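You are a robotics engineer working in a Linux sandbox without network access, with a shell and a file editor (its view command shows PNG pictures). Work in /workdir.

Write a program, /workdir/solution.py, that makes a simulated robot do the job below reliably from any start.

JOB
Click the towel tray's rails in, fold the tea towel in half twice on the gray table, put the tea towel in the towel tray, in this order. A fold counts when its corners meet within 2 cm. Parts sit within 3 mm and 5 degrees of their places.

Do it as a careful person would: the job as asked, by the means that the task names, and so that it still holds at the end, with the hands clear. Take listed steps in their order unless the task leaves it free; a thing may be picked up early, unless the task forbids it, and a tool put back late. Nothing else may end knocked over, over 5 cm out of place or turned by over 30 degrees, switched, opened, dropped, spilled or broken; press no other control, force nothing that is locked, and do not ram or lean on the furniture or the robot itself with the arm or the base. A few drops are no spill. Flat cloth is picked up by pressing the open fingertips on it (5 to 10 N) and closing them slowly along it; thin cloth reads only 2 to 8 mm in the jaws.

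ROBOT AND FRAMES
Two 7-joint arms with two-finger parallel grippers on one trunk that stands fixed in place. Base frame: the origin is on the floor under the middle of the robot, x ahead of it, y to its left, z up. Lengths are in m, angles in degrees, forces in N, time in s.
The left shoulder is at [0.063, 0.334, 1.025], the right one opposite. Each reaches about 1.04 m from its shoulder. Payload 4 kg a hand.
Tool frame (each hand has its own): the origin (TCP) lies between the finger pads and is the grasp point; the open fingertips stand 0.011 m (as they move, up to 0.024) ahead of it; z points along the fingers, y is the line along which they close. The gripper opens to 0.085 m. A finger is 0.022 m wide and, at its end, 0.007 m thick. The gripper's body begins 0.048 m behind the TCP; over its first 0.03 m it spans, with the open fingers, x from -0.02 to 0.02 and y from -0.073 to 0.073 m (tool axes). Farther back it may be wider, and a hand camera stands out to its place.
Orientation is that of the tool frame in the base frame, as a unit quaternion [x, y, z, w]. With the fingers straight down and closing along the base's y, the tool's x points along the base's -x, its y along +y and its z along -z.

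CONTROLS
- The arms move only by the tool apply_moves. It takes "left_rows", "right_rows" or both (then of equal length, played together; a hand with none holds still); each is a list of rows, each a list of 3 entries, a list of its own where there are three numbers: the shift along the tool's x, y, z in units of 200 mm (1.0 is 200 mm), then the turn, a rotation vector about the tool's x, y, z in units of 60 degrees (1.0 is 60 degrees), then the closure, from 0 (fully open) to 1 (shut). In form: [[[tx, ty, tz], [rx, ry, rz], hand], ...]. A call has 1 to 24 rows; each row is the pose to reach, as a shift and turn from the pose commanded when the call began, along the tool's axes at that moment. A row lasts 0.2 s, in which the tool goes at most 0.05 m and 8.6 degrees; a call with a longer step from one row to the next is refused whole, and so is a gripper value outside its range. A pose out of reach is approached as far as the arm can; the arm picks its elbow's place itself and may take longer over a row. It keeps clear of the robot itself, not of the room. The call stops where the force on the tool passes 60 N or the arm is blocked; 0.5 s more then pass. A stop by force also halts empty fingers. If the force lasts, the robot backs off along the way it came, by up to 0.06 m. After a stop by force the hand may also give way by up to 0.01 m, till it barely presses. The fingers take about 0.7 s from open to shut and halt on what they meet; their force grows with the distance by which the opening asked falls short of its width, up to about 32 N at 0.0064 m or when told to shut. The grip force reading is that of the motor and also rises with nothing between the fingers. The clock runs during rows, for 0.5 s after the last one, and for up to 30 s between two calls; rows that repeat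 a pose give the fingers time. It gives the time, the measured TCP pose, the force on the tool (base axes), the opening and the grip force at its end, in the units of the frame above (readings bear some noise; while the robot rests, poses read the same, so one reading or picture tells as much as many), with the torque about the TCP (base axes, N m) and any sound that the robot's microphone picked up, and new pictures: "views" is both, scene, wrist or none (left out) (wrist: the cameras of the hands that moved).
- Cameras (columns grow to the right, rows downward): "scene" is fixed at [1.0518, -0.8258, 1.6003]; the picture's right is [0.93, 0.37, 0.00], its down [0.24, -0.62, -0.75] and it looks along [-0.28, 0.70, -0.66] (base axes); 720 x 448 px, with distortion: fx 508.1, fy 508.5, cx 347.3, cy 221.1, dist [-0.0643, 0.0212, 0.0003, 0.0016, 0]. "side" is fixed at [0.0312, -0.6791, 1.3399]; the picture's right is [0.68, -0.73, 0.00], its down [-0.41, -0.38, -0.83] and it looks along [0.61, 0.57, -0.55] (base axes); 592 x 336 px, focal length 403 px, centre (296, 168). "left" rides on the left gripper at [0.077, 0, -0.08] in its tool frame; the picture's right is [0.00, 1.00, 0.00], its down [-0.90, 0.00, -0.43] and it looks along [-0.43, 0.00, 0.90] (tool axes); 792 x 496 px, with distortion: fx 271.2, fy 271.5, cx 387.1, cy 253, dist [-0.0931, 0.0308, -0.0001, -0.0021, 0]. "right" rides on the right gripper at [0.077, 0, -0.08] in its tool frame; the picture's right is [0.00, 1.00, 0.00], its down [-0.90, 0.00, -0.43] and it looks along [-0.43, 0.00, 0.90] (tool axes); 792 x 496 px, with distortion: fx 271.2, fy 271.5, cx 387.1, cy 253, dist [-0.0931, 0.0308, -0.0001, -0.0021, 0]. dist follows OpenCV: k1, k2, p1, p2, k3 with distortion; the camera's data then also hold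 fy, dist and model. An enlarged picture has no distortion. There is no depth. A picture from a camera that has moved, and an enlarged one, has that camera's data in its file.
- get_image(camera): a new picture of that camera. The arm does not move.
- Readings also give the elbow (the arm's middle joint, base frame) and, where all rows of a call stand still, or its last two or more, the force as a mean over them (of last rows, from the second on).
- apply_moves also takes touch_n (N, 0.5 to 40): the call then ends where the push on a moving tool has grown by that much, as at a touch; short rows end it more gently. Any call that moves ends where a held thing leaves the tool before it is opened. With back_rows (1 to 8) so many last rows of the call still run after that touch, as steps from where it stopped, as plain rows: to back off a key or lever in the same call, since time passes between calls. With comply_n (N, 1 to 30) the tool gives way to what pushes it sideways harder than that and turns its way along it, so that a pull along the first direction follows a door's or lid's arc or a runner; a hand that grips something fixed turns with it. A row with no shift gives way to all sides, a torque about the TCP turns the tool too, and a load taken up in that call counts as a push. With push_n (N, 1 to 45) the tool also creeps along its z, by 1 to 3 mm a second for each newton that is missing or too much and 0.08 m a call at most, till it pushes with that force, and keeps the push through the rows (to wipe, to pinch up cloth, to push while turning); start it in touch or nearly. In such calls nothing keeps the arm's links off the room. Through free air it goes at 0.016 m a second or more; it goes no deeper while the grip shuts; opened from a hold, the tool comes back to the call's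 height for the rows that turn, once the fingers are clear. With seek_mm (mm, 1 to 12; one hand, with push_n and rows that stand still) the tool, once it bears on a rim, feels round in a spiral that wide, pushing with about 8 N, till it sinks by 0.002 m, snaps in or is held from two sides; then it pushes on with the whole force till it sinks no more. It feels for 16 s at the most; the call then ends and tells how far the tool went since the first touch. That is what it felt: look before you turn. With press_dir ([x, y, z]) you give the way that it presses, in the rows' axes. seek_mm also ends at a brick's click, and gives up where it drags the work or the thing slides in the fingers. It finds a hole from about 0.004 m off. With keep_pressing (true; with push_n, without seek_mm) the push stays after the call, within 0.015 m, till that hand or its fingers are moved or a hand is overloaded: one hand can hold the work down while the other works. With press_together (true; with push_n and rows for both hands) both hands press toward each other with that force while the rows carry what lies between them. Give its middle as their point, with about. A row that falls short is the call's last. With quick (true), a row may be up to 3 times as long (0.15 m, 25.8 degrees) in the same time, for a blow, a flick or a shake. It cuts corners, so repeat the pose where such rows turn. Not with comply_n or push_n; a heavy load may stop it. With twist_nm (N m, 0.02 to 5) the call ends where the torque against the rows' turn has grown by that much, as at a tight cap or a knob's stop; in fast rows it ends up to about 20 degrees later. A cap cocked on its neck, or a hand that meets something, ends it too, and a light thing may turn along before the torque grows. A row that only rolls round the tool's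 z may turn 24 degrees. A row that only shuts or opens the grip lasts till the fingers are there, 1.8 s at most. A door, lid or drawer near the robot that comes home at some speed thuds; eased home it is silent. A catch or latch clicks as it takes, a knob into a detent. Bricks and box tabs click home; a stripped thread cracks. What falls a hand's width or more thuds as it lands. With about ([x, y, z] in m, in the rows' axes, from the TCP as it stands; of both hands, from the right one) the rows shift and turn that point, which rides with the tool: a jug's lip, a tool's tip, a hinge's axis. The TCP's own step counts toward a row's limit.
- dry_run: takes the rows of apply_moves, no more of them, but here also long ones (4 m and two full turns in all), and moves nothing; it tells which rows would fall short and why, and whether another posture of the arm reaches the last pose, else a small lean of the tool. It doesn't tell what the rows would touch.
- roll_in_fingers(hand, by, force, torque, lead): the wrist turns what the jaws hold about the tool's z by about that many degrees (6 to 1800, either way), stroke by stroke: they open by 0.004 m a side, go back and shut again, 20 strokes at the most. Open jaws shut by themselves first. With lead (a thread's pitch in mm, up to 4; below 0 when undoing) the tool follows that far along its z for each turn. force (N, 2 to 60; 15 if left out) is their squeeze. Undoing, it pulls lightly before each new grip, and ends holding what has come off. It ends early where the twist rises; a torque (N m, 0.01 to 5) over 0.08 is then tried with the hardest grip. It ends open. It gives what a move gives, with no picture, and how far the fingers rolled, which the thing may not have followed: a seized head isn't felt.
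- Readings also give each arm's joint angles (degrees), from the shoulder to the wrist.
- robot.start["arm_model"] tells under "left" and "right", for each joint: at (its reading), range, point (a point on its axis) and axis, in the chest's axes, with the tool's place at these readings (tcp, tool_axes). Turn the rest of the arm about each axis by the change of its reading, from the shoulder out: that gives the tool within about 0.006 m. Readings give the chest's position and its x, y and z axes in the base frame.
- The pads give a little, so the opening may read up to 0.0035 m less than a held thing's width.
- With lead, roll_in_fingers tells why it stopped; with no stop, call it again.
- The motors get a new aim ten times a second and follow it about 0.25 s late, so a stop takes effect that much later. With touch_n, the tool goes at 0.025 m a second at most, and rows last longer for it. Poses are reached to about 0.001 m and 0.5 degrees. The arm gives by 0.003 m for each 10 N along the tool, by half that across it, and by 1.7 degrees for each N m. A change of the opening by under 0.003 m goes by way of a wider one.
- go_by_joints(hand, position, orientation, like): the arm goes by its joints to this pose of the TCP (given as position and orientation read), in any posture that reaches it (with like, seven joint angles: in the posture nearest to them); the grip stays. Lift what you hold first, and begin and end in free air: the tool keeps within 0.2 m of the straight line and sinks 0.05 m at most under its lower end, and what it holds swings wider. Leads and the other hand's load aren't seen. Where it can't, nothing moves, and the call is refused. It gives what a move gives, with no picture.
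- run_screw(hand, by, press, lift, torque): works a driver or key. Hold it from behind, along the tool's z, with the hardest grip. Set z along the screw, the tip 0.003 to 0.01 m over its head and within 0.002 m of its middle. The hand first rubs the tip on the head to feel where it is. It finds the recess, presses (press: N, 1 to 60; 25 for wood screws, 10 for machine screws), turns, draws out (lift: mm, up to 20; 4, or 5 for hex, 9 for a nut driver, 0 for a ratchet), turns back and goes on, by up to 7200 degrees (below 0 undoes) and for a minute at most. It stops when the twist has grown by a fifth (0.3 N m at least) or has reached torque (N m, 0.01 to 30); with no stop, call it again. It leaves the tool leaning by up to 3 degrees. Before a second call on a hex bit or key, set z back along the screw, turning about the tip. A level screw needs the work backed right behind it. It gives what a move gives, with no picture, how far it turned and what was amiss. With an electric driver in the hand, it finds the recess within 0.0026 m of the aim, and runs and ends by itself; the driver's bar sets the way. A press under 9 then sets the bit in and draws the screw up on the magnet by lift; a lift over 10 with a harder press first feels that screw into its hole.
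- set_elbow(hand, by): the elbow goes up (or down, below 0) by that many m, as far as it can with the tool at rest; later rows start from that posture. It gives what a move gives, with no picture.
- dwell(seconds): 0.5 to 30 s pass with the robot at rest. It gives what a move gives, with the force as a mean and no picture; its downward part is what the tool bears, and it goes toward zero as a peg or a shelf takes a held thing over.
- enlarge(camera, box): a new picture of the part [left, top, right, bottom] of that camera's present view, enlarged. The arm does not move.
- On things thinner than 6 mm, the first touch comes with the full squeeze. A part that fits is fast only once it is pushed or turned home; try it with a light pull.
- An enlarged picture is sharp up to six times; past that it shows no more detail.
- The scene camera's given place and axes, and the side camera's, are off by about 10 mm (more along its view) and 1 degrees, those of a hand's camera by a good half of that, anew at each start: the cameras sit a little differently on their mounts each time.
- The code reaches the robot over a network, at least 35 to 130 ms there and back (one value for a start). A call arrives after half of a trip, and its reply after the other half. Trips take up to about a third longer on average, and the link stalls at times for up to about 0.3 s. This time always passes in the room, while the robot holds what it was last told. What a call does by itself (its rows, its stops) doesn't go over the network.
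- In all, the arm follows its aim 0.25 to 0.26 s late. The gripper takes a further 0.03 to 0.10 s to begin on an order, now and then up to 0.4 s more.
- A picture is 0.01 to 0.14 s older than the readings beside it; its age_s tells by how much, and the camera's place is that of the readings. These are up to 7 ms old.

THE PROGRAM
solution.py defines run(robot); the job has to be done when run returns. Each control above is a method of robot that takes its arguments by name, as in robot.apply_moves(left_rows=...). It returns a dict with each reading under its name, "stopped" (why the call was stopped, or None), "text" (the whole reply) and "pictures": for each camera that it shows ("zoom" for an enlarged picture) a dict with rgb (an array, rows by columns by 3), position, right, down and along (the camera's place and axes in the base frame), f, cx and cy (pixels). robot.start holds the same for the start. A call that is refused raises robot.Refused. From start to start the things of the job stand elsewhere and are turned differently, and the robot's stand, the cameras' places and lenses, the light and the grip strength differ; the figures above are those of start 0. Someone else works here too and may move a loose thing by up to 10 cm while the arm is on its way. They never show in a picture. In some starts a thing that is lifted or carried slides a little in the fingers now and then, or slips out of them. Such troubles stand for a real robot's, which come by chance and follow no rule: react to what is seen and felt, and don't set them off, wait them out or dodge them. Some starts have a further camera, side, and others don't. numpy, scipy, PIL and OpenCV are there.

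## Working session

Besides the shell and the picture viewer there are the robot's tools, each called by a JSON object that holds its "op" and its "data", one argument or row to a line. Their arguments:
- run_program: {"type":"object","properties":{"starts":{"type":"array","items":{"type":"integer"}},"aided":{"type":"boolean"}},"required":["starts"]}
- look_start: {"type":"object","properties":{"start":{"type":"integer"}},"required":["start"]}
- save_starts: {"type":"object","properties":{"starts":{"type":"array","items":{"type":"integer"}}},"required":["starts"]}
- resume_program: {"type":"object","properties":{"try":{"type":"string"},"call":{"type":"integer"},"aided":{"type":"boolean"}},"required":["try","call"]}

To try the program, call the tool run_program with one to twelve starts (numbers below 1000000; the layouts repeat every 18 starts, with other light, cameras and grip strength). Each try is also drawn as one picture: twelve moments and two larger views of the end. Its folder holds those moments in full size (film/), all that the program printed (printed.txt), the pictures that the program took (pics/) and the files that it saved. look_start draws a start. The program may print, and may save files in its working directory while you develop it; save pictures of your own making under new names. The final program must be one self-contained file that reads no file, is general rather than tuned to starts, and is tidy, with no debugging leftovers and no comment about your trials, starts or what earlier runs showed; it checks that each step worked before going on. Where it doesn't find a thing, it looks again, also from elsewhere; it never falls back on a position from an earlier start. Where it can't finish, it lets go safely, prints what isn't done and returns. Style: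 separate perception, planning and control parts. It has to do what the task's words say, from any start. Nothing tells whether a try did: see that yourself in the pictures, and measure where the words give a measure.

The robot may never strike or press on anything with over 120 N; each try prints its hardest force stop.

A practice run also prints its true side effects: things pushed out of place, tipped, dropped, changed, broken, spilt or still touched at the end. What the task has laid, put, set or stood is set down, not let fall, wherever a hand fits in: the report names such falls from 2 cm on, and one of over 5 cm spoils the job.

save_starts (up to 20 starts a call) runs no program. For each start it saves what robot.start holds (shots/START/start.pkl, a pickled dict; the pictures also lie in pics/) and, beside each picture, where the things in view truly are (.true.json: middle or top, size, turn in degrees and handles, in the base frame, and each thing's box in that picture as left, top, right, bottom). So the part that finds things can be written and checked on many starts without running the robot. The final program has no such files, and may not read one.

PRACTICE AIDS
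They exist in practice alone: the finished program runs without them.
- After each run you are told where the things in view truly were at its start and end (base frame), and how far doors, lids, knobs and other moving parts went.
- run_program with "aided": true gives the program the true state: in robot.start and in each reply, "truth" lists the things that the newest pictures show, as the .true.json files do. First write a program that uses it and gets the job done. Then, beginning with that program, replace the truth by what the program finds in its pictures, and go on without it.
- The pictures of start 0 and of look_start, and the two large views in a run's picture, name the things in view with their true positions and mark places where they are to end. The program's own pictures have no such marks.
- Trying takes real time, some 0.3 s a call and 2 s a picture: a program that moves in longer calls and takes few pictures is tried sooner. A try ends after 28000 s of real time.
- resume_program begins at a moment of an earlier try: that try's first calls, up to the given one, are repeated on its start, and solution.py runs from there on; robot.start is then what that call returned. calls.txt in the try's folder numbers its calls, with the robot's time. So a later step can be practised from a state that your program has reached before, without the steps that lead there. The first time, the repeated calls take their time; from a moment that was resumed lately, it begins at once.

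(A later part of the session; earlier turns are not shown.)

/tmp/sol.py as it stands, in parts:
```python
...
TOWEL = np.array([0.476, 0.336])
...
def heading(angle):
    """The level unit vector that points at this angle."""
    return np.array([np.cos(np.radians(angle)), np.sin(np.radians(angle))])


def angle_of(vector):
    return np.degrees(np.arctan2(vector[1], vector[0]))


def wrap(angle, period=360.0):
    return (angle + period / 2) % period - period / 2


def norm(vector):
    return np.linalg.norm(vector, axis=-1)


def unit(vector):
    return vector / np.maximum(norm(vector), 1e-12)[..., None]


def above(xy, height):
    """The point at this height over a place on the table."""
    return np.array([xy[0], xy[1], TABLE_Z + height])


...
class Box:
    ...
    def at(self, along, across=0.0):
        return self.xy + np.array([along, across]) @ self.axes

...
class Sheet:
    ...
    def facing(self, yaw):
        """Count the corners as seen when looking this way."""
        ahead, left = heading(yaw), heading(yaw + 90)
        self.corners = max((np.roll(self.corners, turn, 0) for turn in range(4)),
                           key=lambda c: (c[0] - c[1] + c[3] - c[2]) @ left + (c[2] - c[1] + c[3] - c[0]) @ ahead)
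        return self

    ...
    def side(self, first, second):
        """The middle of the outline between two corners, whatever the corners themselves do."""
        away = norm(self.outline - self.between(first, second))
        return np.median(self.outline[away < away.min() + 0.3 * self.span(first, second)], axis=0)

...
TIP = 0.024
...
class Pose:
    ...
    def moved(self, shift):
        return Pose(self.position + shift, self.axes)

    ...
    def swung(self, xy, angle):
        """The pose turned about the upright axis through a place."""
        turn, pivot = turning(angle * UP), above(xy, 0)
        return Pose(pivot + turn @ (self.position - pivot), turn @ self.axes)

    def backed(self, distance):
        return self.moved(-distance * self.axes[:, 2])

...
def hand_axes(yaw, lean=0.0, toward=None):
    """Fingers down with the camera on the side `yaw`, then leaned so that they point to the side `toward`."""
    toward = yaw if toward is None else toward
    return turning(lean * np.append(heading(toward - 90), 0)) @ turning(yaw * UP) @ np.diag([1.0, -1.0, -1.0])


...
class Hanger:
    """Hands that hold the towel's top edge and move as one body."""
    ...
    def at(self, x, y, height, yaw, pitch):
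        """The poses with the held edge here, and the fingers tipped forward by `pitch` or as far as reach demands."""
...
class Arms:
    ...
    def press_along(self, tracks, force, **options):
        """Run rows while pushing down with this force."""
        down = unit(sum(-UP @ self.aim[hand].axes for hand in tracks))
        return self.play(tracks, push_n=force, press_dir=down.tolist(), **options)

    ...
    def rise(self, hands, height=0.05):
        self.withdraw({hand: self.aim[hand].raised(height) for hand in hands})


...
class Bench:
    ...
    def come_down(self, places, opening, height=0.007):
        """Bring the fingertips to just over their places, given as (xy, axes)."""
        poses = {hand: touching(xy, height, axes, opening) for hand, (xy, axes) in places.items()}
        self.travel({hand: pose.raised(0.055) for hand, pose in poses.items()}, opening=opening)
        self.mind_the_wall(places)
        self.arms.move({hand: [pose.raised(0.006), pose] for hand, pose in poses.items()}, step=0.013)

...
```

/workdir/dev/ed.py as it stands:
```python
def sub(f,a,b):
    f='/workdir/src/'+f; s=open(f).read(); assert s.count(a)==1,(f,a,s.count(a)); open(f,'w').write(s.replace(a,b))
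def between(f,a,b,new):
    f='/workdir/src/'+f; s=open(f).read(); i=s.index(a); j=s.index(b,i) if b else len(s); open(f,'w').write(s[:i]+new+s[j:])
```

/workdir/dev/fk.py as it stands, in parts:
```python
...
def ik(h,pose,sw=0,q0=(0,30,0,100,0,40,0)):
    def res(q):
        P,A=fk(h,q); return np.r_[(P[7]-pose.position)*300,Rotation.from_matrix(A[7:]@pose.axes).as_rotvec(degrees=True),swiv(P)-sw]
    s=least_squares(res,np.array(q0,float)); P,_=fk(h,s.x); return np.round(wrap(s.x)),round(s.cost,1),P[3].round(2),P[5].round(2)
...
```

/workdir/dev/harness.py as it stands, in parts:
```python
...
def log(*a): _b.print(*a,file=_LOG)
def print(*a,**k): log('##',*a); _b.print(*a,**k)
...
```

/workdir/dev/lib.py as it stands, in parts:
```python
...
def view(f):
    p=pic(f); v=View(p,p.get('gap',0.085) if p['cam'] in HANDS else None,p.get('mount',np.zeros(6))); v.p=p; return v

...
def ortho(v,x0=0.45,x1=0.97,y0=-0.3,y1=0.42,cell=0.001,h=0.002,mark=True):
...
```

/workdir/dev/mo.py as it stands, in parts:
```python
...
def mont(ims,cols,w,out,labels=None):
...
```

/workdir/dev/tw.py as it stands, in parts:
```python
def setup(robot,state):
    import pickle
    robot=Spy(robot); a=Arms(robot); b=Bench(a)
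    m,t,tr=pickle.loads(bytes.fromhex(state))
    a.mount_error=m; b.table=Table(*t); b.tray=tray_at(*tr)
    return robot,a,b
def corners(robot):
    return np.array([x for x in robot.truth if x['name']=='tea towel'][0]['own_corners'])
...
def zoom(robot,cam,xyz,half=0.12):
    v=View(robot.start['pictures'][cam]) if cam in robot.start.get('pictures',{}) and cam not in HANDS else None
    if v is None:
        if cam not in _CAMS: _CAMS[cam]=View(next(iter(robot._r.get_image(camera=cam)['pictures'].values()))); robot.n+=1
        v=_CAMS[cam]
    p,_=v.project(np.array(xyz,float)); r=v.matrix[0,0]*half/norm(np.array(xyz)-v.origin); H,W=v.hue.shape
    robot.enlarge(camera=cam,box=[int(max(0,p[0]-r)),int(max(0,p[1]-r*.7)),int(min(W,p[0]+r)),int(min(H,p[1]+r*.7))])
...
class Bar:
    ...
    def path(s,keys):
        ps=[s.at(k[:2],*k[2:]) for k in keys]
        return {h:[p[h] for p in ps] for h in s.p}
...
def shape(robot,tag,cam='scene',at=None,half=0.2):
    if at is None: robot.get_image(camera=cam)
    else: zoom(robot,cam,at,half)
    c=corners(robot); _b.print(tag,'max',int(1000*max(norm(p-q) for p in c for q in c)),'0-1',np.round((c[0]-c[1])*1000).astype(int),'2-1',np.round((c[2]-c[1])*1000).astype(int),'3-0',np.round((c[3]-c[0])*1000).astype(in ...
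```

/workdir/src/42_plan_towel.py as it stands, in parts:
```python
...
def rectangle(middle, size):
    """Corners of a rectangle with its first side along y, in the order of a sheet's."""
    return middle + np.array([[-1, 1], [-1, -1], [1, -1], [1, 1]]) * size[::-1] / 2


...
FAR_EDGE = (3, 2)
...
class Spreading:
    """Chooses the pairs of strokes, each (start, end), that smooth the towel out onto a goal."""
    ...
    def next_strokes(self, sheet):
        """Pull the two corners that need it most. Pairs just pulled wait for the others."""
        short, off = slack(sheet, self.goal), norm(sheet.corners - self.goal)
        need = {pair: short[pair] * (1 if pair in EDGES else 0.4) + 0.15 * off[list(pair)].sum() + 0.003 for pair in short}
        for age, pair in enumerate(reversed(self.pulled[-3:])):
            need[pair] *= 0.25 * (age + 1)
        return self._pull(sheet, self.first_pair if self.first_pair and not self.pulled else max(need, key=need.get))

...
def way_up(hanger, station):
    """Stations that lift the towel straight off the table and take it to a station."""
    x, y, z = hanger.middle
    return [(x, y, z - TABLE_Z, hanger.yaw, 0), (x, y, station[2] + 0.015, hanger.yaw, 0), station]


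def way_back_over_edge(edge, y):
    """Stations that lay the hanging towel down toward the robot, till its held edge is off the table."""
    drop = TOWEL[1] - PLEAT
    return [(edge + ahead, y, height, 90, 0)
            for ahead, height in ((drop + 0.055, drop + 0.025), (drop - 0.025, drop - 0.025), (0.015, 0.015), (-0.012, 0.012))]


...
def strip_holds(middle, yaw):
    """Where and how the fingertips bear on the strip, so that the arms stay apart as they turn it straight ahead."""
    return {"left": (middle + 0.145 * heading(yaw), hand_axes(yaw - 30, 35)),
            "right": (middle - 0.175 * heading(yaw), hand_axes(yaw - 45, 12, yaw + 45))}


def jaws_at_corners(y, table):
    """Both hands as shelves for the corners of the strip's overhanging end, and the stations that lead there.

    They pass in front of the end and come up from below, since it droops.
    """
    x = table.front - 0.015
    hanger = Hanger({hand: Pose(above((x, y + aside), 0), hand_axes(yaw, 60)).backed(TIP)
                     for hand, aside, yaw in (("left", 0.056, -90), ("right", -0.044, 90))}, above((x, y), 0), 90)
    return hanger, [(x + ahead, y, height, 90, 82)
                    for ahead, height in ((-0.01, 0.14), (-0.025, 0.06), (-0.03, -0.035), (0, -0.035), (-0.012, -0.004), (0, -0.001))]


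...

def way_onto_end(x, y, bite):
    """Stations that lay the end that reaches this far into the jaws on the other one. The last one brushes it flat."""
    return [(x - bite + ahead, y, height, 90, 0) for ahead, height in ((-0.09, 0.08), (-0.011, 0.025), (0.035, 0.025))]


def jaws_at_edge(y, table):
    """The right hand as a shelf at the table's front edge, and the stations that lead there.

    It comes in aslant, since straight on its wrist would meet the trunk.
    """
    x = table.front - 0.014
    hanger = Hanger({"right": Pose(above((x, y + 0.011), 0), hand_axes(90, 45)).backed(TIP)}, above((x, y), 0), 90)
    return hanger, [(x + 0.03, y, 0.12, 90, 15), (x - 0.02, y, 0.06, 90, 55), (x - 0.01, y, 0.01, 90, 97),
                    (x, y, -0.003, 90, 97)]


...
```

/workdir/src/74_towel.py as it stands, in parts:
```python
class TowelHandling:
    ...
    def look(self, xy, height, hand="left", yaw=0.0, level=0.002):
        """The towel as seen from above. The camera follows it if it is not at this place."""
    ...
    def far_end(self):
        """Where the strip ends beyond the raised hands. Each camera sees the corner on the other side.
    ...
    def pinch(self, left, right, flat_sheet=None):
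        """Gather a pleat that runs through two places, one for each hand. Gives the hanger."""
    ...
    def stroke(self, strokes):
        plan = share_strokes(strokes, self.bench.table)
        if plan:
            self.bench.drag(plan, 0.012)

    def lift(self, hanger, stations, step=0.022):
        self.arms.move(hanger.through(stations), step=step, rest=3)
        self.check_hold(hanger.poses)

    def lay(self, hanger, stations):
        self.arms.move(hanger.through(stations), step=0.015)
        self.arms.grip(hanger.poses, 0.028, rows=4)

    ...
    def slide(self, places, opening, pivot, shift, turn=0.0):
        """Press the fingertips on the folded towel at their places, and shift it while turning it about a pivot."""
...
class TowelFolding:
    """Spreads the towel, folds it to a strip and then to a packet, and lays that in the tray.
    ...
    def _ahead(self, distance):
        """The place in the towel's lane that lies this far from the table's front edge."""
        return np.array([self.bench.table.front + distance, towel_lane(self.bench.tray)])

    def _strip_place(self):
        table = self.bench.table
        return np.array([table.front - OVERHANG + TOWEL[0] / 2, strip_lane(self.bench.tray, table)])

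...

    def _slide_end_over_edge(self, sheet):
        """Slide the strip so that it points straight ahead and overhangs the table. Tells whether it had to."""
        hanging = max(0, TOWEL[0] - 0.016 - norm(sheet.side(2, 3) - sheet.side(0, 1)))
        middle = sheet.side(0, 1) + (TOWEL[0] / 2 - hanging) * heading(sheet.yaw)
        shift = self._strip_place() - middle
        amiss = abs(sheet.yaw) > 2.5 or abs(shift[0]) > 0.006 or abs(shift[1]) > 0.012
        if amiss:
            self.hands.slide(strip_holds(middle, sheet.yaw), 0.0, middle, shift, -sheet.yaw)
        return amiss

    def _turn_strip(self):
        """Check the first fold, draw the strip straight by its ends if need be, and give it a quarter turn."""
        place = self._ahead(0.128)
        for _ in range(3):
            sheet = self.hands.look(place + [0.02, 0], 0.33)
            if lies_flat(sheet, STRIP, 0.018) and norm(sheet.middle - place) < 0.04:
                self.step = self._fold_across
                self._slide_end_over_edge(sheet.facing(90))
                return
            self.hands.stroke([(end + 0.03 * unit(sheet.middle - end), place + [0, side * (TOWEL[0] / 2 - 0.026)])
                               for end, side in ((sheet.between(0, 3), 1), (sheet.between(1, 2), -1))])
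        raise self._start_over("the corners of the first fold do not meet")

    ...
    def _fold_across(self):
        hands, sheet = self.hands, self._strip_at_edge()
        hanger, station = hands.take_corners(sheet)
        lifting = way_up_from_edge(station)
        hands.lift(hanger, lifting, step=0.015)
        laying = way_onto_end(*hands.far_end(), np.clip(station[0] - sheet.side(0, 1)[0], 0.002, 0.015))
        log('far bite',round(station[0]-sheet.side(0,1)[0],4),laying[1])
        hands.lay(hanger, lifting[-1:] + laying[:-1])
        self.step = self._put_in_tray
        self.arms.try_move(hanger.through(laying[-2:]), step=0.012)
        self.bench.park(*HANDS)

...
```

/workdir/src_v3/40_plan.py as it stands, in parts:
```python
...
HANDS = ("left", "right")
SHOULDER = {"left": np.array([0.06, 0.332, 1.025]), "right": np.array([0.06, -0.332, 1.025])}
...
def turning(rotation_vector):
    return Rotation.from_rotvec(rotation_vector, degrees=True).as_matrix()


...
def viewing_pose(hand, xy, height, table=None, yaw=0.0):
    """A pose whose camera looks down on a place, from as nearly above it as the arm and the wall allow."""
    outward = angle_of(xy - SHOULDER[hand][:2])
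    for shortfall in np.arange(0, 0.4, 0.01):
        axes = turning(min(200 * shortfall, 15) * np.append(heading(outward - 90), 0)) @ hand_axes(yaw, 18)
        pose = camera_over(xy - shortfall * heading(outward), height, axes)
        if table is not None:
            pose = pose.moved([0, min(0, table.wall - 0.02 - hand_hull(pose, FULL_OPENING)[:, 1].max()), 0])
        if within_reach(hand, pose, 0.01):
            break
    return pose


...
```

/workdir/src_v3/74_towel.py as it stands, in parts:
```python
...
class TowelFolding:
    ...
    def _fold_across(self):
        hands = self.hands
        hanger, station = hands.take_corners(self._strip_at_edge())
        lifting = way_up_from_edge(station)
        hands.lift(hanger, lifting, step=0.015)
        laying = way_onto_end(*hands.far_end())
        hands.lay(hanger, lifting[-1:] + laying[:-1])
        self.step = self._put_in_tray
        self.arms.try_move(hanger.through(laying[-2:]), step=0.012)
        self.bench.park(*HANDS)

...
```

View /workdir/v/m.png

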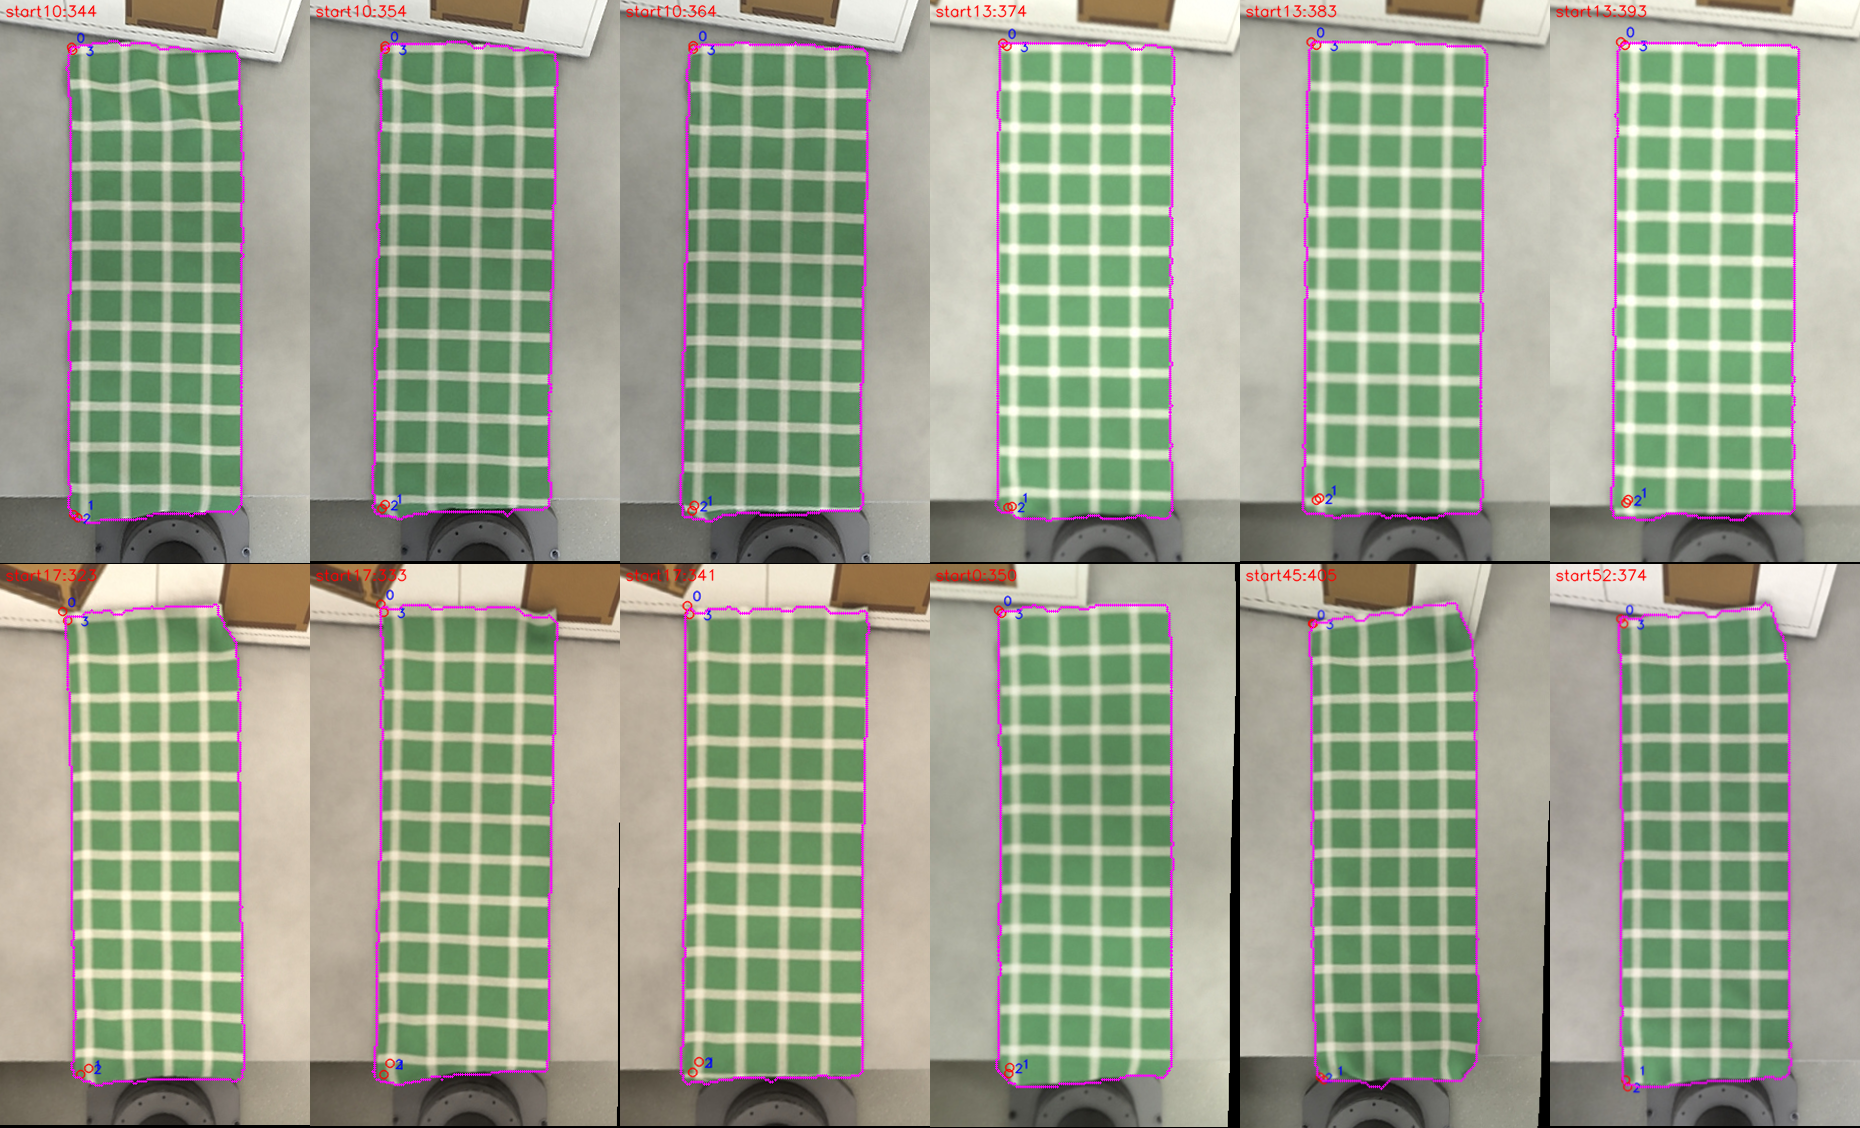

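```bash
cd /workdir && python dev/fk.py R 081_start7 | awk '$2>=349 && $2<=375' ; cat > /tmp/ik1.py <<'E'
import sys; sys.path.insert(0,'/workdir/dev')
from fk import *
np.set_printoptions(precision=2,suppress=True,linewidth=200)
for skew in (45,35,25):
  for y in (0.15,0.08,0.0,-0.1):
    x=0.481
    h=Hanger({"right": Pose(above((x, y + 0.011), 0), hand_axes(90, skew)).backed(TIP)}, above((x, y), 0), 90)
    p=h.at(x,y,-0.003,90,97)['right']
    for sw in (0,-30,-60):
        print(skew,y,sw,*ik('right',p,sw,(40,100,0,110,0,-90,60)))
E
python /tmp/ik1.py; grep -l "held thing left\|slipped" runs/0[6-8]*/log.txt | wc -l; grep -h "^## Towel" runs/*/log.txt | cut -c1-70 | sed 's/row [0-9]*/row N/' | sort | uniq -c | sort -rn | head -20
```

```text
081 349 [0.51 0.07 0.88] [-6,50,-49,107,-11,3,87] elb [ 0.38 -0.37  1.3 ] wr [ 0.45 -0.15  1.09] -36
081 350 [0.47 0.07 0.76] [18,99,-24,116,33,-113,134] elb [ 0.46 -0.21  0.96] wr [ 0.25 -0.15  0.73] -38
081 351 [0.46 0.07 0.76] [17,99,-25,116,34,-113,137] elb [ 0.46 -0.21  0.96] wr [ 0.25 -0.15  0.73] -40
081 352 [0.46 0.07 0.76] [15,100,-26,116,35,-111,138] elb [ 0.46 -0.23  0.95] wr [ 0.26 -0.15  0.73] -42
081 358 [0.46 0.07 0.74] [13,104,-27,113,39,-109,140] elb [ 0.46 -0.24  0.93] wr [ 0.25 -0.15  0.71] -45
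081 359 [0.46 0.07 0.76] [13,101,-28,116,38,-109,141] elb [ 0.46 -0.24  0.95] wr [ 0.26 -0.15  0.73] -45
081 365 [0.46 0.07 0.74] [13,104,-27,113,39,-109,139] elb [ 0.46 -0.24  0.93] wr [ 0.25 -0.15  0.71] -45
081 366 [0.46 0.07 0.76] [13,101,-28,116,38,-109,141] elb [ 0.46 -0.24  0.95] wr [ 0.26 -0.15  0.73] -45
081 372 [0.47 0.07 0.74] [13,104,-27,113,39,-109,139] elb [ 0.46 -0.24  0.93] wr [ 0.25 -0.15  0.71] -45
081 374 [ 0.45 -0.09  1.01] [-15,21,-25,108,-45,54,110] elb [ 0.2  -0.37  1.42] wr [ 0.44 -0.3   1.23] -10
081 375 [ 0.45 -0.45  1.01] [-48,35,-11,83,-27,92,133] elb [ 0.22 -0.51  1.37] wr [ 0.45 -0.67  1.23] -7
45 0.15 0 [  55.   93.    1.  107.  -11. -114.   90.] 0.0 [0.31 0.01 1.  ] [ 0.25 -0.07  0.71]
45 0.15 -30 [  35.   97.  -20.  106.   15. -113.  120.] 0.0 [ 0.41 -0.1   0.98] [ 0.25 -0.07  0.71]
45 0.15 -60 [  17.  107.  -39.  106.   36. -101.  145.] 0.0 [ 0.45 -0.22  0.91] [ 0.25 -0.07  0.71]
45 0.08 0 [  46.   96.    1.  114.   -1. -125.   93.] 0.0 [ 0.36 -0.03  0.98] [ 0.25 -0.14  0.71]
45 0.08 -30 [  25.  100.  -18.  113.   27. -118.  125.] 0.0 [ 0.44 -0.16  0.96] [ 0.25 -0.14  0.71]
45 0.08 -60 [   6.  109.  -35.  113.   46. -101.  149.] 0.0 [ 0.46 -0.29  0.89] [ 0.25 -0.14  0.71]
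45 0.0 0 [  31.  100.    1.  119.   19. -133.  106.] 0.0 [ 0.42 -0.12  0.95] [ 0.25 -0.22  0.71]
45 0.0 -30 [   9.  103.  -15.  119.   46. -117.  136.] 0.0 [ 0.47 -0.27  0.93] [ 0.25 -0.22  0.71]
45 0.0 -60 [-11. 112. -31. 118.  60. -94. 154.] 0.0 [ 0.44 -0.41  0.87] [ 0.25 -0.22  0.71]
45 -0.1 0 [   3.  103.    1.  122.   56. -127.  130.] 0.0 [ 0.47 -0.31  0.93] [ 0.25 -0.32  0.71]
45 -0.1 -30 [ -19.  106.  -14.  122.   69. -101.  145.] 0.0 [ 0.44 -0.47  0.91] [ 0.25 -0.32  0.71]
45 -0.1 -60 [-40. 114. -28. 121.  77. -73. 153.] 0.0 [ 0.35 -0.58  0.85] [ 0.25 -0.32  0.71]
35 0.15 0 [  64.   93.    1.  103.  -31. -109.   85.] 0.0 [0.25 0.05 1.01] [ 0.21 -0.03  0.7 ]
35 0.15 -30 [  45.   96.  -20.  103.   -6. -117.  112.] 0.0 [ 0.36 -0.04  0.98] [ 0.21 -0.03  0.7 ]
35 0.15 -60 [  28.  107.  -40.  102.   22. -114.  141.] 0.0 [ 0.42 -0.15  0.91] [ 0.21 -0.03  0.7 ]
35 0.08 0 [  58.   96.    1.  112.  -27. -120.   81.] 0.0 [0.29 0.02 0.98] [ 0.21 -0.1   0.7 ]
35 0.08 -30 [  37.   99.  -18.  111.    3. -126.  113.] 0.0 [ 0.39 -0.08  0.96] [ 0.21 -0.1   0.7 ]
35 0.08 -60 [  19.  109.  -35.  111.   32. -118.  145.] 0.0 [ 0.44 -0.21  0.89] [ 0.21 -0.1   0.7 ]
35 0.0 0 [  46.  101.    1.  119.  -16. -134.   82.] 0.0 [ 0.35 -0.03  0.95] [ 0.21 -0.18  0.7 ]
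35 0.0 -30 [  25.  104.  -15.  118.   21. -133.  122.] 0.0 [ 0.43 -0.16  0.92] [ 0.21 -0.18  0.7 ]
35 0.0 -60 [   4.  113.  -30.  118.   47. -117.  152.] 0.0 [ 0.45 -0.31  0.86] [ 0.21 -0.18  0.7 ]
35 -0.1 0 [  20.  107.    1.  124.   25. -145.  112.] 0.0 [ 0.44 -0.2   0.9 ] [ 0.21 -0.28  0.7 ]
35 -0.1 -30 [  -3.  110.  -12.  124.   55. -125.  144.] 0.0 [ 0.46 -0.35  0.88] [ 0.21 -0.28  0.7 ]
35 -0.1 -60 [-25. 117. -24. 123.  68. -99. 159.] 0.0 [ 0.4  -0.49  0.84] [ 0.21 -0.28  0.7 ]
25 0.15 0 [  72.   92.    1.   97.  -48. -102.   85.] 0.0 [0.2  0.07 1.01] [0.18 0.02 0.7 ]
25 0.15 -30 [  53.   96.  -21.   97.  -24. -117.  107.] 0.0 [0.32 0.   0.98] [0.18 0.02 0.7 ]
25 0.15 -60 [  37.  106.  -42.   96.    6. -121.  136.] 0.0 [ 0.39 -0.09  0.91] [0.18 0.02 0.7 ]
25 0.08 0 [  68.   94.    1.  107.  -46. -111.   77.] 0.0 [0.22 0.06 0.99] [ 0.18 -0.05  0.7 ]
25 0.08 -30 [  48.   98.  -19.  106.  -20. -126.  102.] 0.0 [ 0.34 -0.03  0.97] [ 0.18 -0.05  0.7 ]
25 0.08 -60 [  30.  108.  -37.  106.   14. -128.  136.] 0.0 [ 0.41 -0.14  0.9 ] [ 0.18 -0.05  0.7 ]
25 0.0 0 [  60.   99.    1.  116.  -43. -123.   68.] 0.0 [0.27 0.03 0.96] [ 0.18 -0.13  0.7 ]
25 0.0 -30 [  39.  103.  -16.  115.  -12. -137.  101.] 0.0 [ 0.38 -0.08  0.93] [ 0.18 -0.13  0.7 ]
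25 0.0 -60 [  19.  112.  -32.  115.   28. -133.  142.] 0.0 [ 0.43 -0.21  0.87] [ 0.18 -0.13  0.7 ]
25 -0.1 0 [  42.  108.    1.  123.  -29. -144.   69.] 0.0 [ 0.36 -0.07  0.9 ] [ 0.18 -0.23  0.7 ]
25 -0.1 -30 [  19.  110.  -12.  123.   21. -146.  121.] 0.0 [ 0.44 -0.21  0.88] [ 0.18 -0.23  0.7 ]
25 -0.1 -60 [  -4.  117.  -24.  123.   54. -127.  155.] 0.0 [ 0.43 -0.36  0.83] [ 0.18 -0.23  0.7 ]
15
     18 ## Towel: the towel would not lie flat; looking again.
      8 ## Towel: the fingers hold the upper layer only; looking again.
      4 ## Towel: a pose was out of reach; looking again.
      3 ## Towel: the strip does not lie straight; looking again.
      3 ## Towel: stopped in row N (left hand): the arm was blocked (upper ar
      2 ## Towel: the fingers have no hold of the towel; looking again.
      2 ## Towel: the corners of the second fold do not meet; looking again.
      1 ## Towel: the towel's far end was not found; looking again.
      1 ## Towel: the towel has moved; looking again.
      1 ## Towel: stopped in row N (right hand): the held thing left the tool;
      1 ## Towel: stopped in row N (left hand): the arm was blocked (upper arm
```

```bash
cd /workdir && PYTHONPATH=dev python3 - <<'E'
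from ed import *
sub('40_plan.py','''    outward = angle_of(xy - SHOULDER[hand][:2])
    for shortfall in np.arange(0, 0.4, 0.01):
        axes = turning(min(200''','''    xy = np.array([max(xy[0], 0.47), xy[1]])
    outward = angle_of(xy - SHOULDER[hand][:2])
    for shortfall in np.arange(0, 0.4, 0.01):
        axes = turning(min(200''')
between('74_towel.py','    def _slide_end_over_edge(self, sheet):','    def _turn_strip(self):','''    def _slide_end_over_edge(self, sheet):
        """Slide the strip so that it points straight ahead and overhangs the table. Tells whether it had to.

        An end that droops or rucks up makes the strip look short, and its place that much less sure.
        """
        near, far = sheet.side(0, 1), sheet.side(2, 3)
        middle, doubt = (near + far) / 2, max(0, TOWEL[0] - norm(far - near)) / 2
        shift = self._strip_place() - middle
        amiss = abs(sheet.yaw) > 2.5 or abs(shift[0]) > 0.005 + doubt or abs(shift[1]) > 0.02
        if amiss:
            self.hands.slide(strip_holds(middle, sheet.yaw), 0.0, middle, shift, -sheet.yaw)
        return amiss

''')
sub('74_towel.py','''        laying = way_onto_end(*hands.far_end(), np.clip(station[0] - sheet.side(0, 1)[0], 0.002, 0.015))
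        log('far bite',round(station[0]-sheet.side(0,1)[0],4),laying[1])
''','''        laying = way_onto_end(*hands.far_end())
''')
between('42_plan_towel.py','def way_onto_end(','def jaws_at_edge(','''def way_onto_end(x, y):
    """Stations that lay the held end of the strip on the other one. The last one brushes it flat."""
    return [(x + ahead, y, height, 90, 0) for ahead, height in ((-0.096, 0.08), (-0.017, 0.025), (0.029, 0.025))]


''')
sub('42_plan_towel.py','(("left", 0.056, -90), ("right", -0.044, 90))','(("left", 0.06, -90), ("right", -0.037, 90))')
E
cat > dev/r_s1.py <<'E'
def run(robot):
    robot,arms,bench=setup(robot,STATE); bench.filled_seats={0,1,2,3}; t=TowelFolding(bench); hands=t.hands
    place=t._ahead(0.035+TOWEL[1]/2)
    sheet=hands.look(place+[0.01,0],0.43)
    c=sheet.corners; u=unit(c[0]-c[1])
    hanger=hands.pinch(c[0]+[0.03,0]-0.075*u,c[1]+[0.03,0]+0.075*u)
    laying=way_back_over_edge(*t._ahead(0))
    hands.lift(hanger,way_up(hanger,laying[0]))
    zoom(robot,'scene',[0.84,place[1],0.92],0.3)
    if 'side' in robot.start.get('pictures',{}) or 1:
        try: robot.get_image(camera='side')
        except Exception: pass
    hands.lay(hanger,laying); arms.rise(HANDS)
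    zoom(robot,'scene',[0.6,place[1],0.74],0.3)
    sheet=hands.look(place+[0.01,0],0.43)
    hands.stroke(Spreading(rectangle(place,TOWEL),FAR_EDGE).next_strokes(sheet))
    sheet=hands.look(place+[0.01,0],0.43)
E
./mkt 081_start16 < dev/r_s1.py; cat show
```

```text
#!/usr/bin/env python
# sh RUN [cols width] [numbers...] : ortho montage of top views
import sys; sys.path.insert(0,'/workdir/dev')
from lib import *
fs=sorted(glob.glob(f'/workdir/runs/{sys.argv[1]}/p*.pkl'))
if len(sys.argv)>4: fs=[f for f in fs if str(int(f.split('/p')[-1].split('_')[0])) in sys.argv[4:]]
ims=[]
for f in fs:
    v=view(f); ims.append(ortho(v) if v.p['cam'] in HANDS and v.axes[2,2]<-0.9 and v.origin[2]>0.95 and v.p['f']<400 and v.origin[1]>-0.2 else v.p['rgb'][:,:,::-1].copy())
mo.mont(ims,int(sys.argv[2]),int(sys.argv[3]),'/workdir/v/m.png',[f.split('/')[-1][:-4] for f in fs])
```

{"op": "resume_program", "data": {
  "try": "081_start16",
  "call": 274,
  "aided": true
}}

```text
start 16: the program ran to its end; ended at 606 s after 23 calls; force stops 0; side effects: none; picture: runs/082_start16/film.png
truly, at the start (base frame, m): long rail middle [0.715, 0.478, 0.757], turned 77.0 degrees; long rail middle [0.706, 0.293, 0.757], turned -88.0 degrees; short rail middle [0.698, 0.332, 0.757], turned 3.0 degrees; short rail middle [0.715, -0.06, 0.757], turned 168.0 degrees; tea towel middle [0.777, 0.104, 0.758], its own corners [[0.686, 0.204, 0.741], [0.706, 0.049, 0.741], [0.901, 0.025, 0.742], [0.873, 0.233, 0.742]], 23% lying open; gray table top [0.845, 0.025, 0.74], turned -90.0 degrees; towel tray top [0.71, -0.35, 0.749], turned -90.0 degrees; door lever middle [0.339, 0.622, 1.021], turned to -0.0 degrees (shut 0.0, open 40.0)
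truly, at the end (base frame, m): long rail middle [0.712, -0.232, 0.766], turned -90.0 degrees; long rail middle [0.713, -0.482, 0.766], turned -90.0 degrees; short rail middle [0.863, -0.357, 0.766], turned 90.0 degrees; short rail middle [0.563, -0.357, 0.766], turned 90.0 degrees; tea towel middle [0.704, 0.08, 0.742], its own corners [[0.532, 0.308, 0.741], [0.584, -0.099, 0.741], [0.87, -0.161, 0.741], [0.868, 0.313, 0.741]], 93% lying open; gray table top [0.845, 0.025, 0.74], turned -90.0 degrees; towel tray top [0.713, -0.357, 0.749], turned -90.0 degrees; towel tray middle [0.713, -0.357, 0.747], turned -90.0 degrees
truly, parts that move: door lever turns from 0 (shut) to 40 (open) degrees: -0 at the start, -0 to -0 on the way, -0 at the end
```

```bash
cd /workdir; ./show 082_start16 3 620
```

```text
(no output)
```

View /workdir/v/m.png

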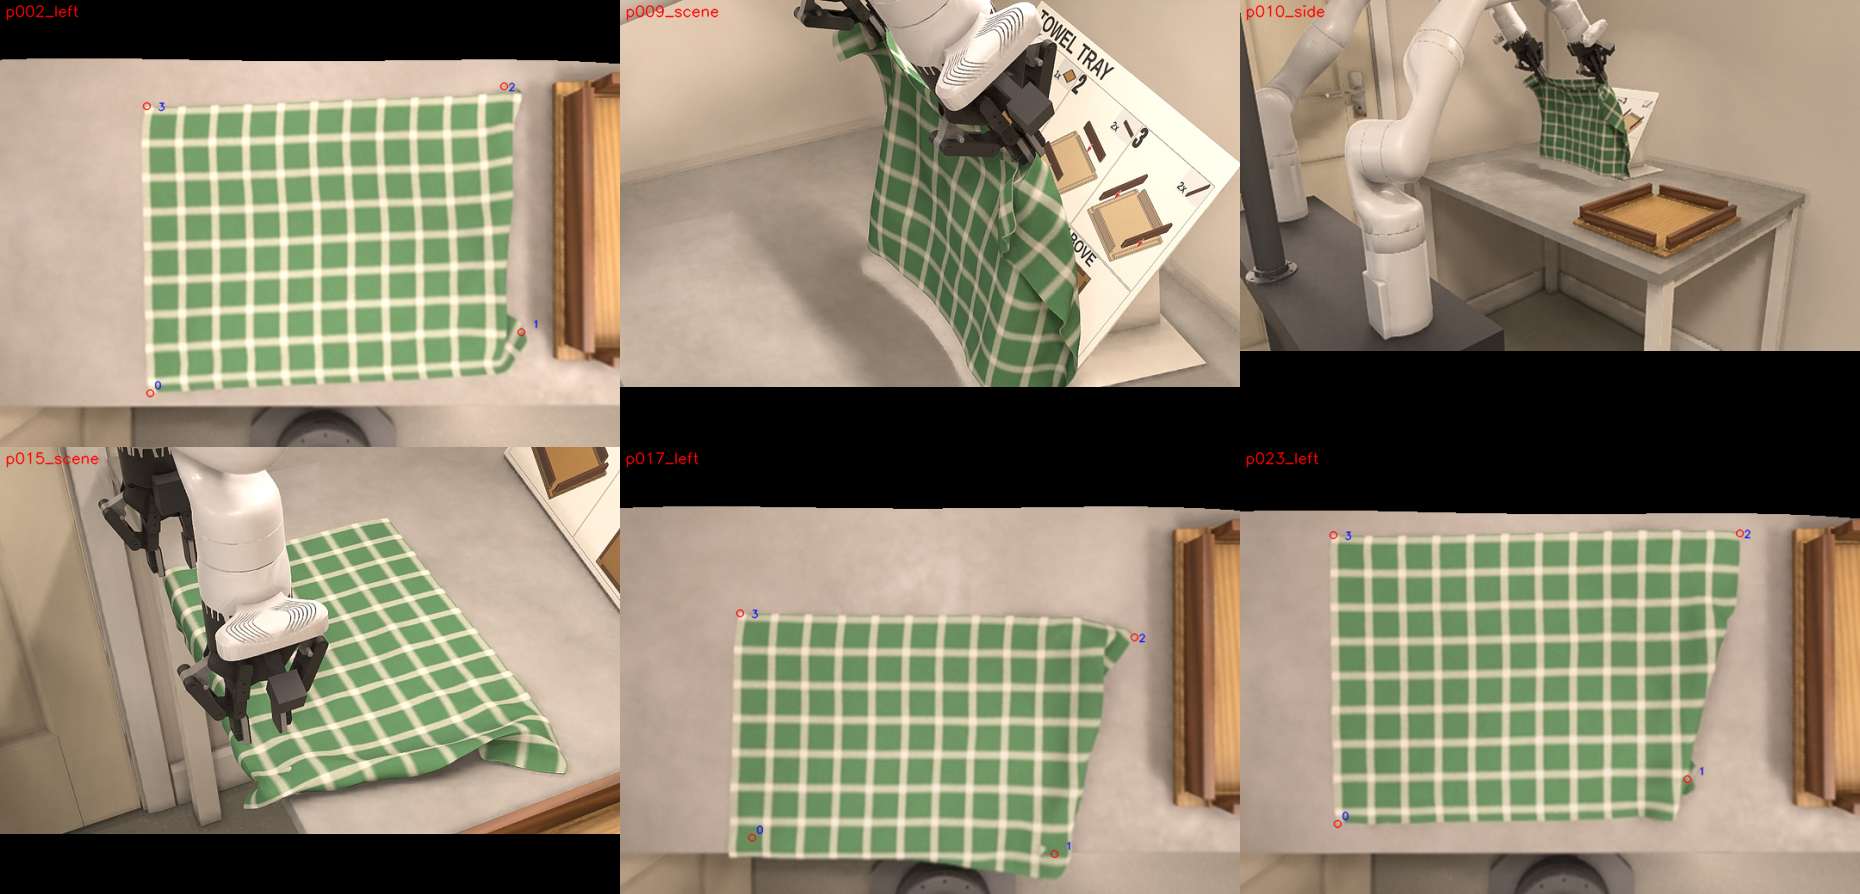

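```bash
cd /workdir && cat > /tmp/z.py <<'E'
import sys; sys.path.insert(0,'/workdir/dev')
from lib import *
def g(r,n): return view(glob.glob(f'/workdir/runs/{r}/p{n:03d}_*.pkl')[0])
ims=[]
a=g('082_start16',9).p['rgb'][:,:,::-1]; H,W=a.shape[:2]; ims.append(a[int(H*.3):,int(W*.45):int(W*.9)].copy())
a=g('082_start16',15).p['rgb'][:,:,::-1]; ims.append(a[int(H*.55):,int(W*.3):int(W*.65)].copy())
for n in (2,17,23): ims.append(cv2.resize(ortho(g('082_start16',n),0.46,0.66,-0.17,0.03),None,fx=2,fy=2,interpolation=cv2.INTER_CUBIC))
ims.append(cv2.resize(ortho(g('081_start16',249),0.64,0.92,-0.04,0.26),None,fx=2,fy=2,interpolation=cv2.INTER_CUBIC))
ims.append(cv2.resize(ortho(g('081_start16',255),0.44,0.74,-0.22,0.08),None,fx=2,fy=2,interpolation=cv2.INTER_CUBIC))
ims.append(cv2.resize(ortho(g('081_start16',261),0.5,0.9,-0.22,0.18),None,fx=2,fy=2,interpolation=cv2.INTER_CUBIC))
mo.mont(ims,4,470,'/workdir/v/m.png',[str(i) for i in range(len(ims))])
E
python /tmp/z.py; ./lg 081_start16 . 170 | awk '/^249 /,/^275 /' | grep -v "g0.08"
```

```text
249 get_image left 
sheet 0 [[0.662,0.188],[0.748,-0.004],[0.878,0.022],[0.874,0.232]] [0.21  0.21  0.133 0.217 0.272 0.268] rag 0.037
250 t=488/441  L [0.6748,0.1817,0.8278] F[0.4,0.0,-0.5] g0.0 | R [0.7565,0.0065,0.8247] F[0.3,-0.4,0.0] g0.0 
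251 t=490/444  L [0.6773,0.1821,0.7722] F[0.6,0.7,0.7] g0.0 | R [0.7552,0.0087,0.7684] F[-0.2,-0.6,0.5] g0.0 
252 t=496/465 {'push_n': 5.5} L [0.5447,0.3037,0.7647] F[1.6,-0.4,2.3] g0.0 | R [0.5474,-0.1607,0.7676] F[1.3,-0.2,9.7] g0.0 
253 t=497/468  L [0.5451,0.3037,0.813] F[0.2,-0.7,-0.2] g0.0 | R [0.5431,-0.1607,0.8126] F[-0.5,-0.2,0.0] g0.0 
pull (0,1)
255 get_image left towel [[0.55,0.252,0.741],[0.496,-0.118,0.741],[0.7,-0.174,0.744],[0.84,0.092,0.741]] open 0.6 top 0.784 
sheet 0 [[0.548,0.252],[0.496,-0.12],[0.696,-0.18],[0.842,0.092]] [0.375 0.309 0.209 0.335 0.457 0.406] rag 0.065
256 t=504/476  L [0.8214,0.0871,0.8276] F[0.2,1.0,0.0] g0.0002 | R [0.676,-0.1638,0.8242] F[-0.5,-0.5,0.6] g0.0002 
257 t=506/478  L [0.8201,0.0869,0.7726] F[-0.3,1.2,-0.2] g0.0002 | R [0.6751,-0.167,0.7694] F[0.7,-0.6,0.9] g0.0002 
258 t=511/495 {'push_n': 5.5} L [0.8553,0.2889,0.7675] F[-1.0,-5.3,4.6] g0.0002 | R [0.8504,-0.1502,0.7677] F[-1.4,3.5,6.8] g0.0002 
259 t=512/497  L [0.8551,0.2945,0.8118] F[-0.9,-0.2,0.3] g0.0002 | R [0.8497,-0.1566,0.8121] F[0.1,0.3,-0.6] g0.0002 
pull (3,2)
261 get_image left towel [[0.538,0.295,0.741],[0.612,-0.114,0.741],[0.864,-0.167,0.741],[0.874,0.281,0.741]] open 0.84 top 0.765 
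sheet 0 [[0.536,0.296],[0.572,-0.11],[0.858,-0.148],[0.874,0.286]] [0.407 0.434 0.289 0.339 0.548 0.498] rag 0.014
262 t=521/505  L [0.5859,-0.0971,0.8228] F[0.4,-0.1,-0.1] g0.0 | R [0.8438,-0.1417,0.8229] F[0.0,-0.4,-0.8] g0.0 
263 t=522/506 {'by': 0.2} L [0.5857,-0.0971,0.8229] F[-0.6,-1.4,0.2] g0.0 ['left hand out of reach,approached as far as the arm can: row 1']
264 t=524/508  L [0.5852,-0.0993,0.7679] F[0.4,0.3,1.3] g0.0 | R [0.8445,-0.1414,0.7706] F[-0.3,-0.5,-0.8] g0.0 
265 t=527/517 {'push_n': 5.5} L [0.5456,-0.1544,0.7675] F[3.4,0.5,4.3] g0.0 | R [0.8613,-0.157,0.7682] F[-2.3,1.2,5.4] g0.0 
266 t=528/520  L [0.5415,-0.155,0.8124] F[-0.7,0.4,0.9] g0.0 | R [0.8607,-0.1587,0.8125] F[0.0,-0.2,-0.5] g0.0 
pull (1,2)
267 t=529/520 {'by': 0.2} L [0.5417,-0.1547,0.8127] F[-0.6,-0.4,-0.1] g0.0 ['left hand out of reach,approached as far as the arm can: row 1']
269 get_image left towel [[0.508,0.246,0.741],[0.593,-0.171,0.741],[0.877,-0.167,0.741],[0.844,0.248,0.741]] open 0.87 top 0.754 
sheet 0 [[0.504,0.244],[0.542,-0.166],[0.873,-0.185],[0.845,0.251]] [0.412 0.437 0.331 0.341 0.565 0.516] rag 0.016
270 t=538/527  L [0.5274,0.2305,0.8224] F[-0.3,0.5,0.0] g0.0002 | R [0.5567,-0.1577,0.8201] F[0.3,0.1,0.9] g0.0 
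271 t=540/530  L [0.5255,0.2284,0.7689] F[0.2,0.5,-0.6] g0.0002 | R [0.5577,-0.1571,0.7664] F[0.3,0.3,1.1] g0.0 
272 t=543/539 {'push_n': 5.5} L [0.5531,0.2927,0.7645] F[-0.7,-3.2,6.5] g0.0002 | R [0.5495,-0.1608,0.7659] F[0.8,0.6,6.6] g0.0 
273 t=545/543  L [0.553,0.2937,0.8122] F[-0.4,0.7,-0.1] g0.0002 | R [0.5485,-0.1611,0.8122] F[-0.2,0.3,-0.4] g0.0 
pull (0,1)
275 get_image left towel [[0.513,0.246,0.741],[0.584,-0.186,0.741],[0.87,-0.166,0.741],[0.847,0.25,0.741]] open 0.88 top 0.756 
```

View /workdir/v/m.png

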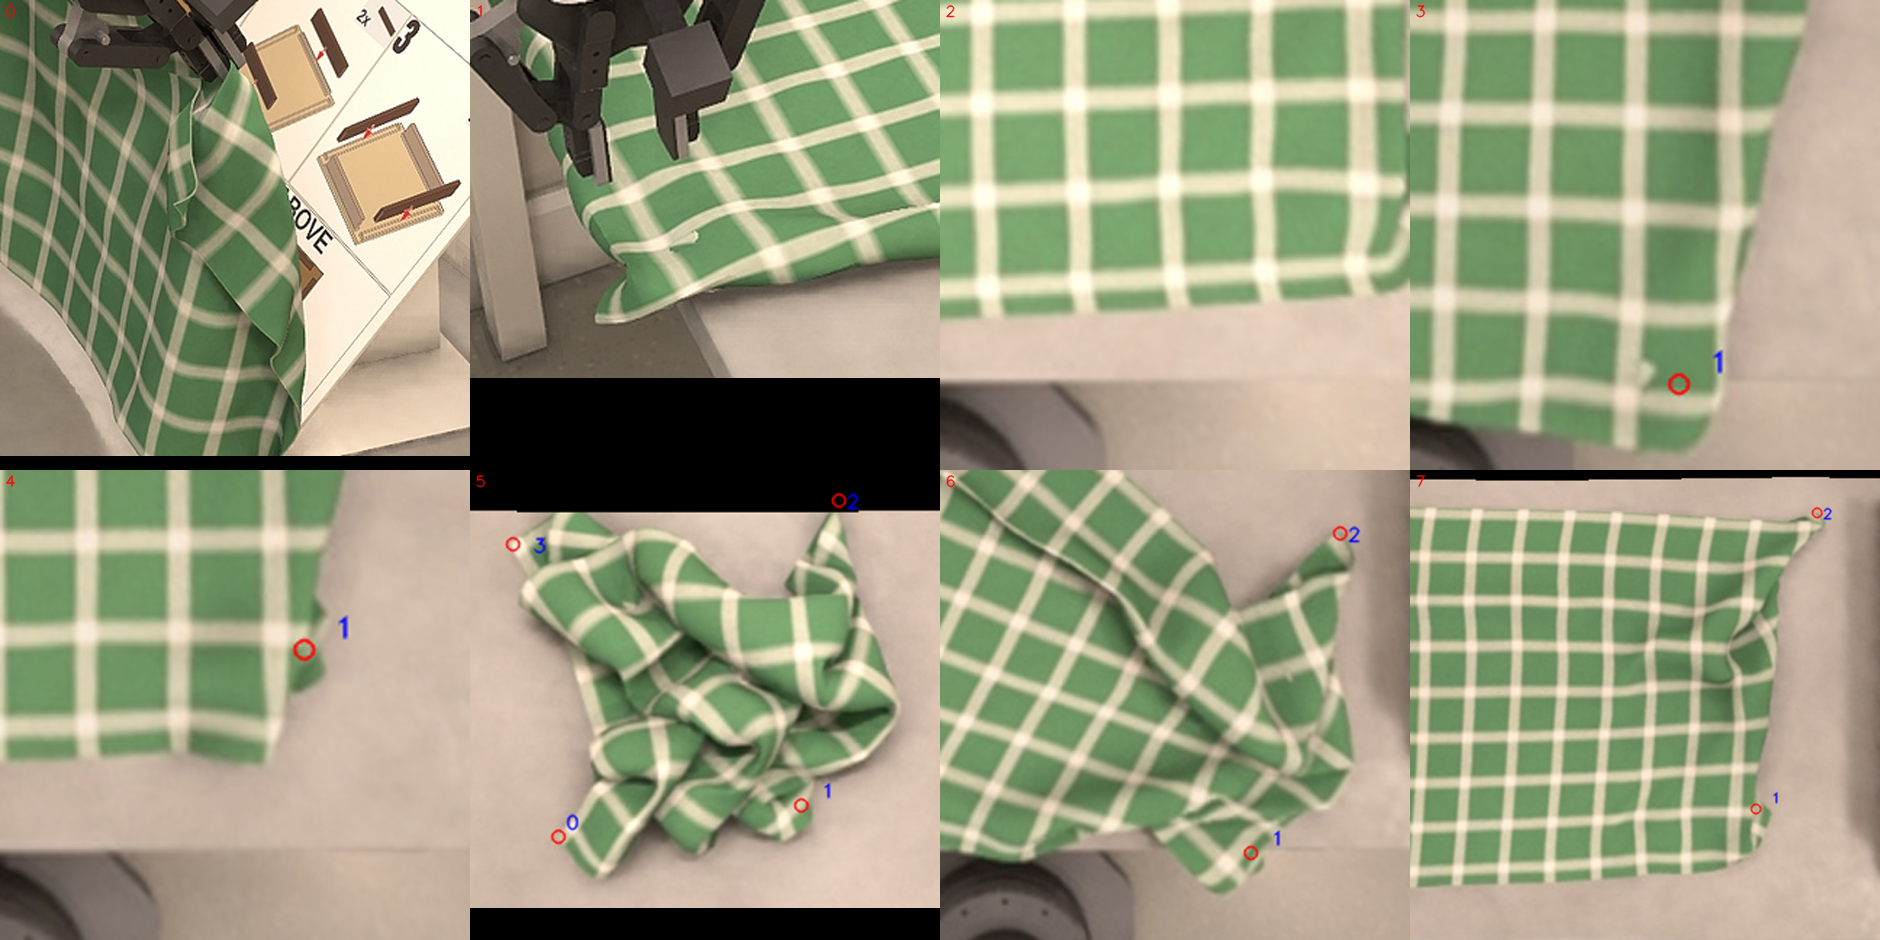

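```bash
cd /workdir && cat > dev/r_s2.py <<'E'
def run(robot):
    robot,arms,bench=setup(robot,STATE); bench.filled_seats={0,1,2,3}; t=TowelFolding(bench); hands=t.hands
    place=t._ahead(0.035+TOWEL[1]/2)
    sheet=hands.look(place+[0.01,0],0.43).facing(90)
    good=sheet.between(2,3); yaw=angle_of(sheet.corners[3]-sheet.corners[2])-90; yaw=wrap(yaw-90)+90
    places={"left": (good-0.04*heading(yaw), hand_axes(yaw - 30, 35)),"right": (good-0.31*heading(yaw), hand_axes(yaw - 45, 12, yaw + 45))}
    pivot=good-0.238*heading(yaw); shift=t._ahead(0.33-0.238)+[0,0.02]-pivot
    bench.come_down(places,0.0,0.009)
    arms.press_along({h:[(arms.aim[h],0.0)]*4 for h in places},5.5)
    def go(pivot,shift,turn):
        shares=np.linspace(0,1,2+int(max(norm(shift)/0.006,abs(turn)/2.4)))
        arms.press_along({h:[(arms.aim[h].swung(pivot,s*turn).moved(s*np.append(shift,0)),0.0) for s in shares] for h in places},5.5)
    go(pivot,shift,-yaw)
    zoom(robot,'scene',[0.6,place[1],0.74],0.35); robot.get_image(camera='side')
    go(pivot+shift,place-pivot-shift,90)
    arms.rise(HANDS)
    sheet=hands.look(place+[0.01,0],0.43)
    zoom(robot,'scene',[0.66,place[1],0.74],0.3)
E
./mkt 081_start16 < dev/r_s2.py
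```

```text
(no output)
```

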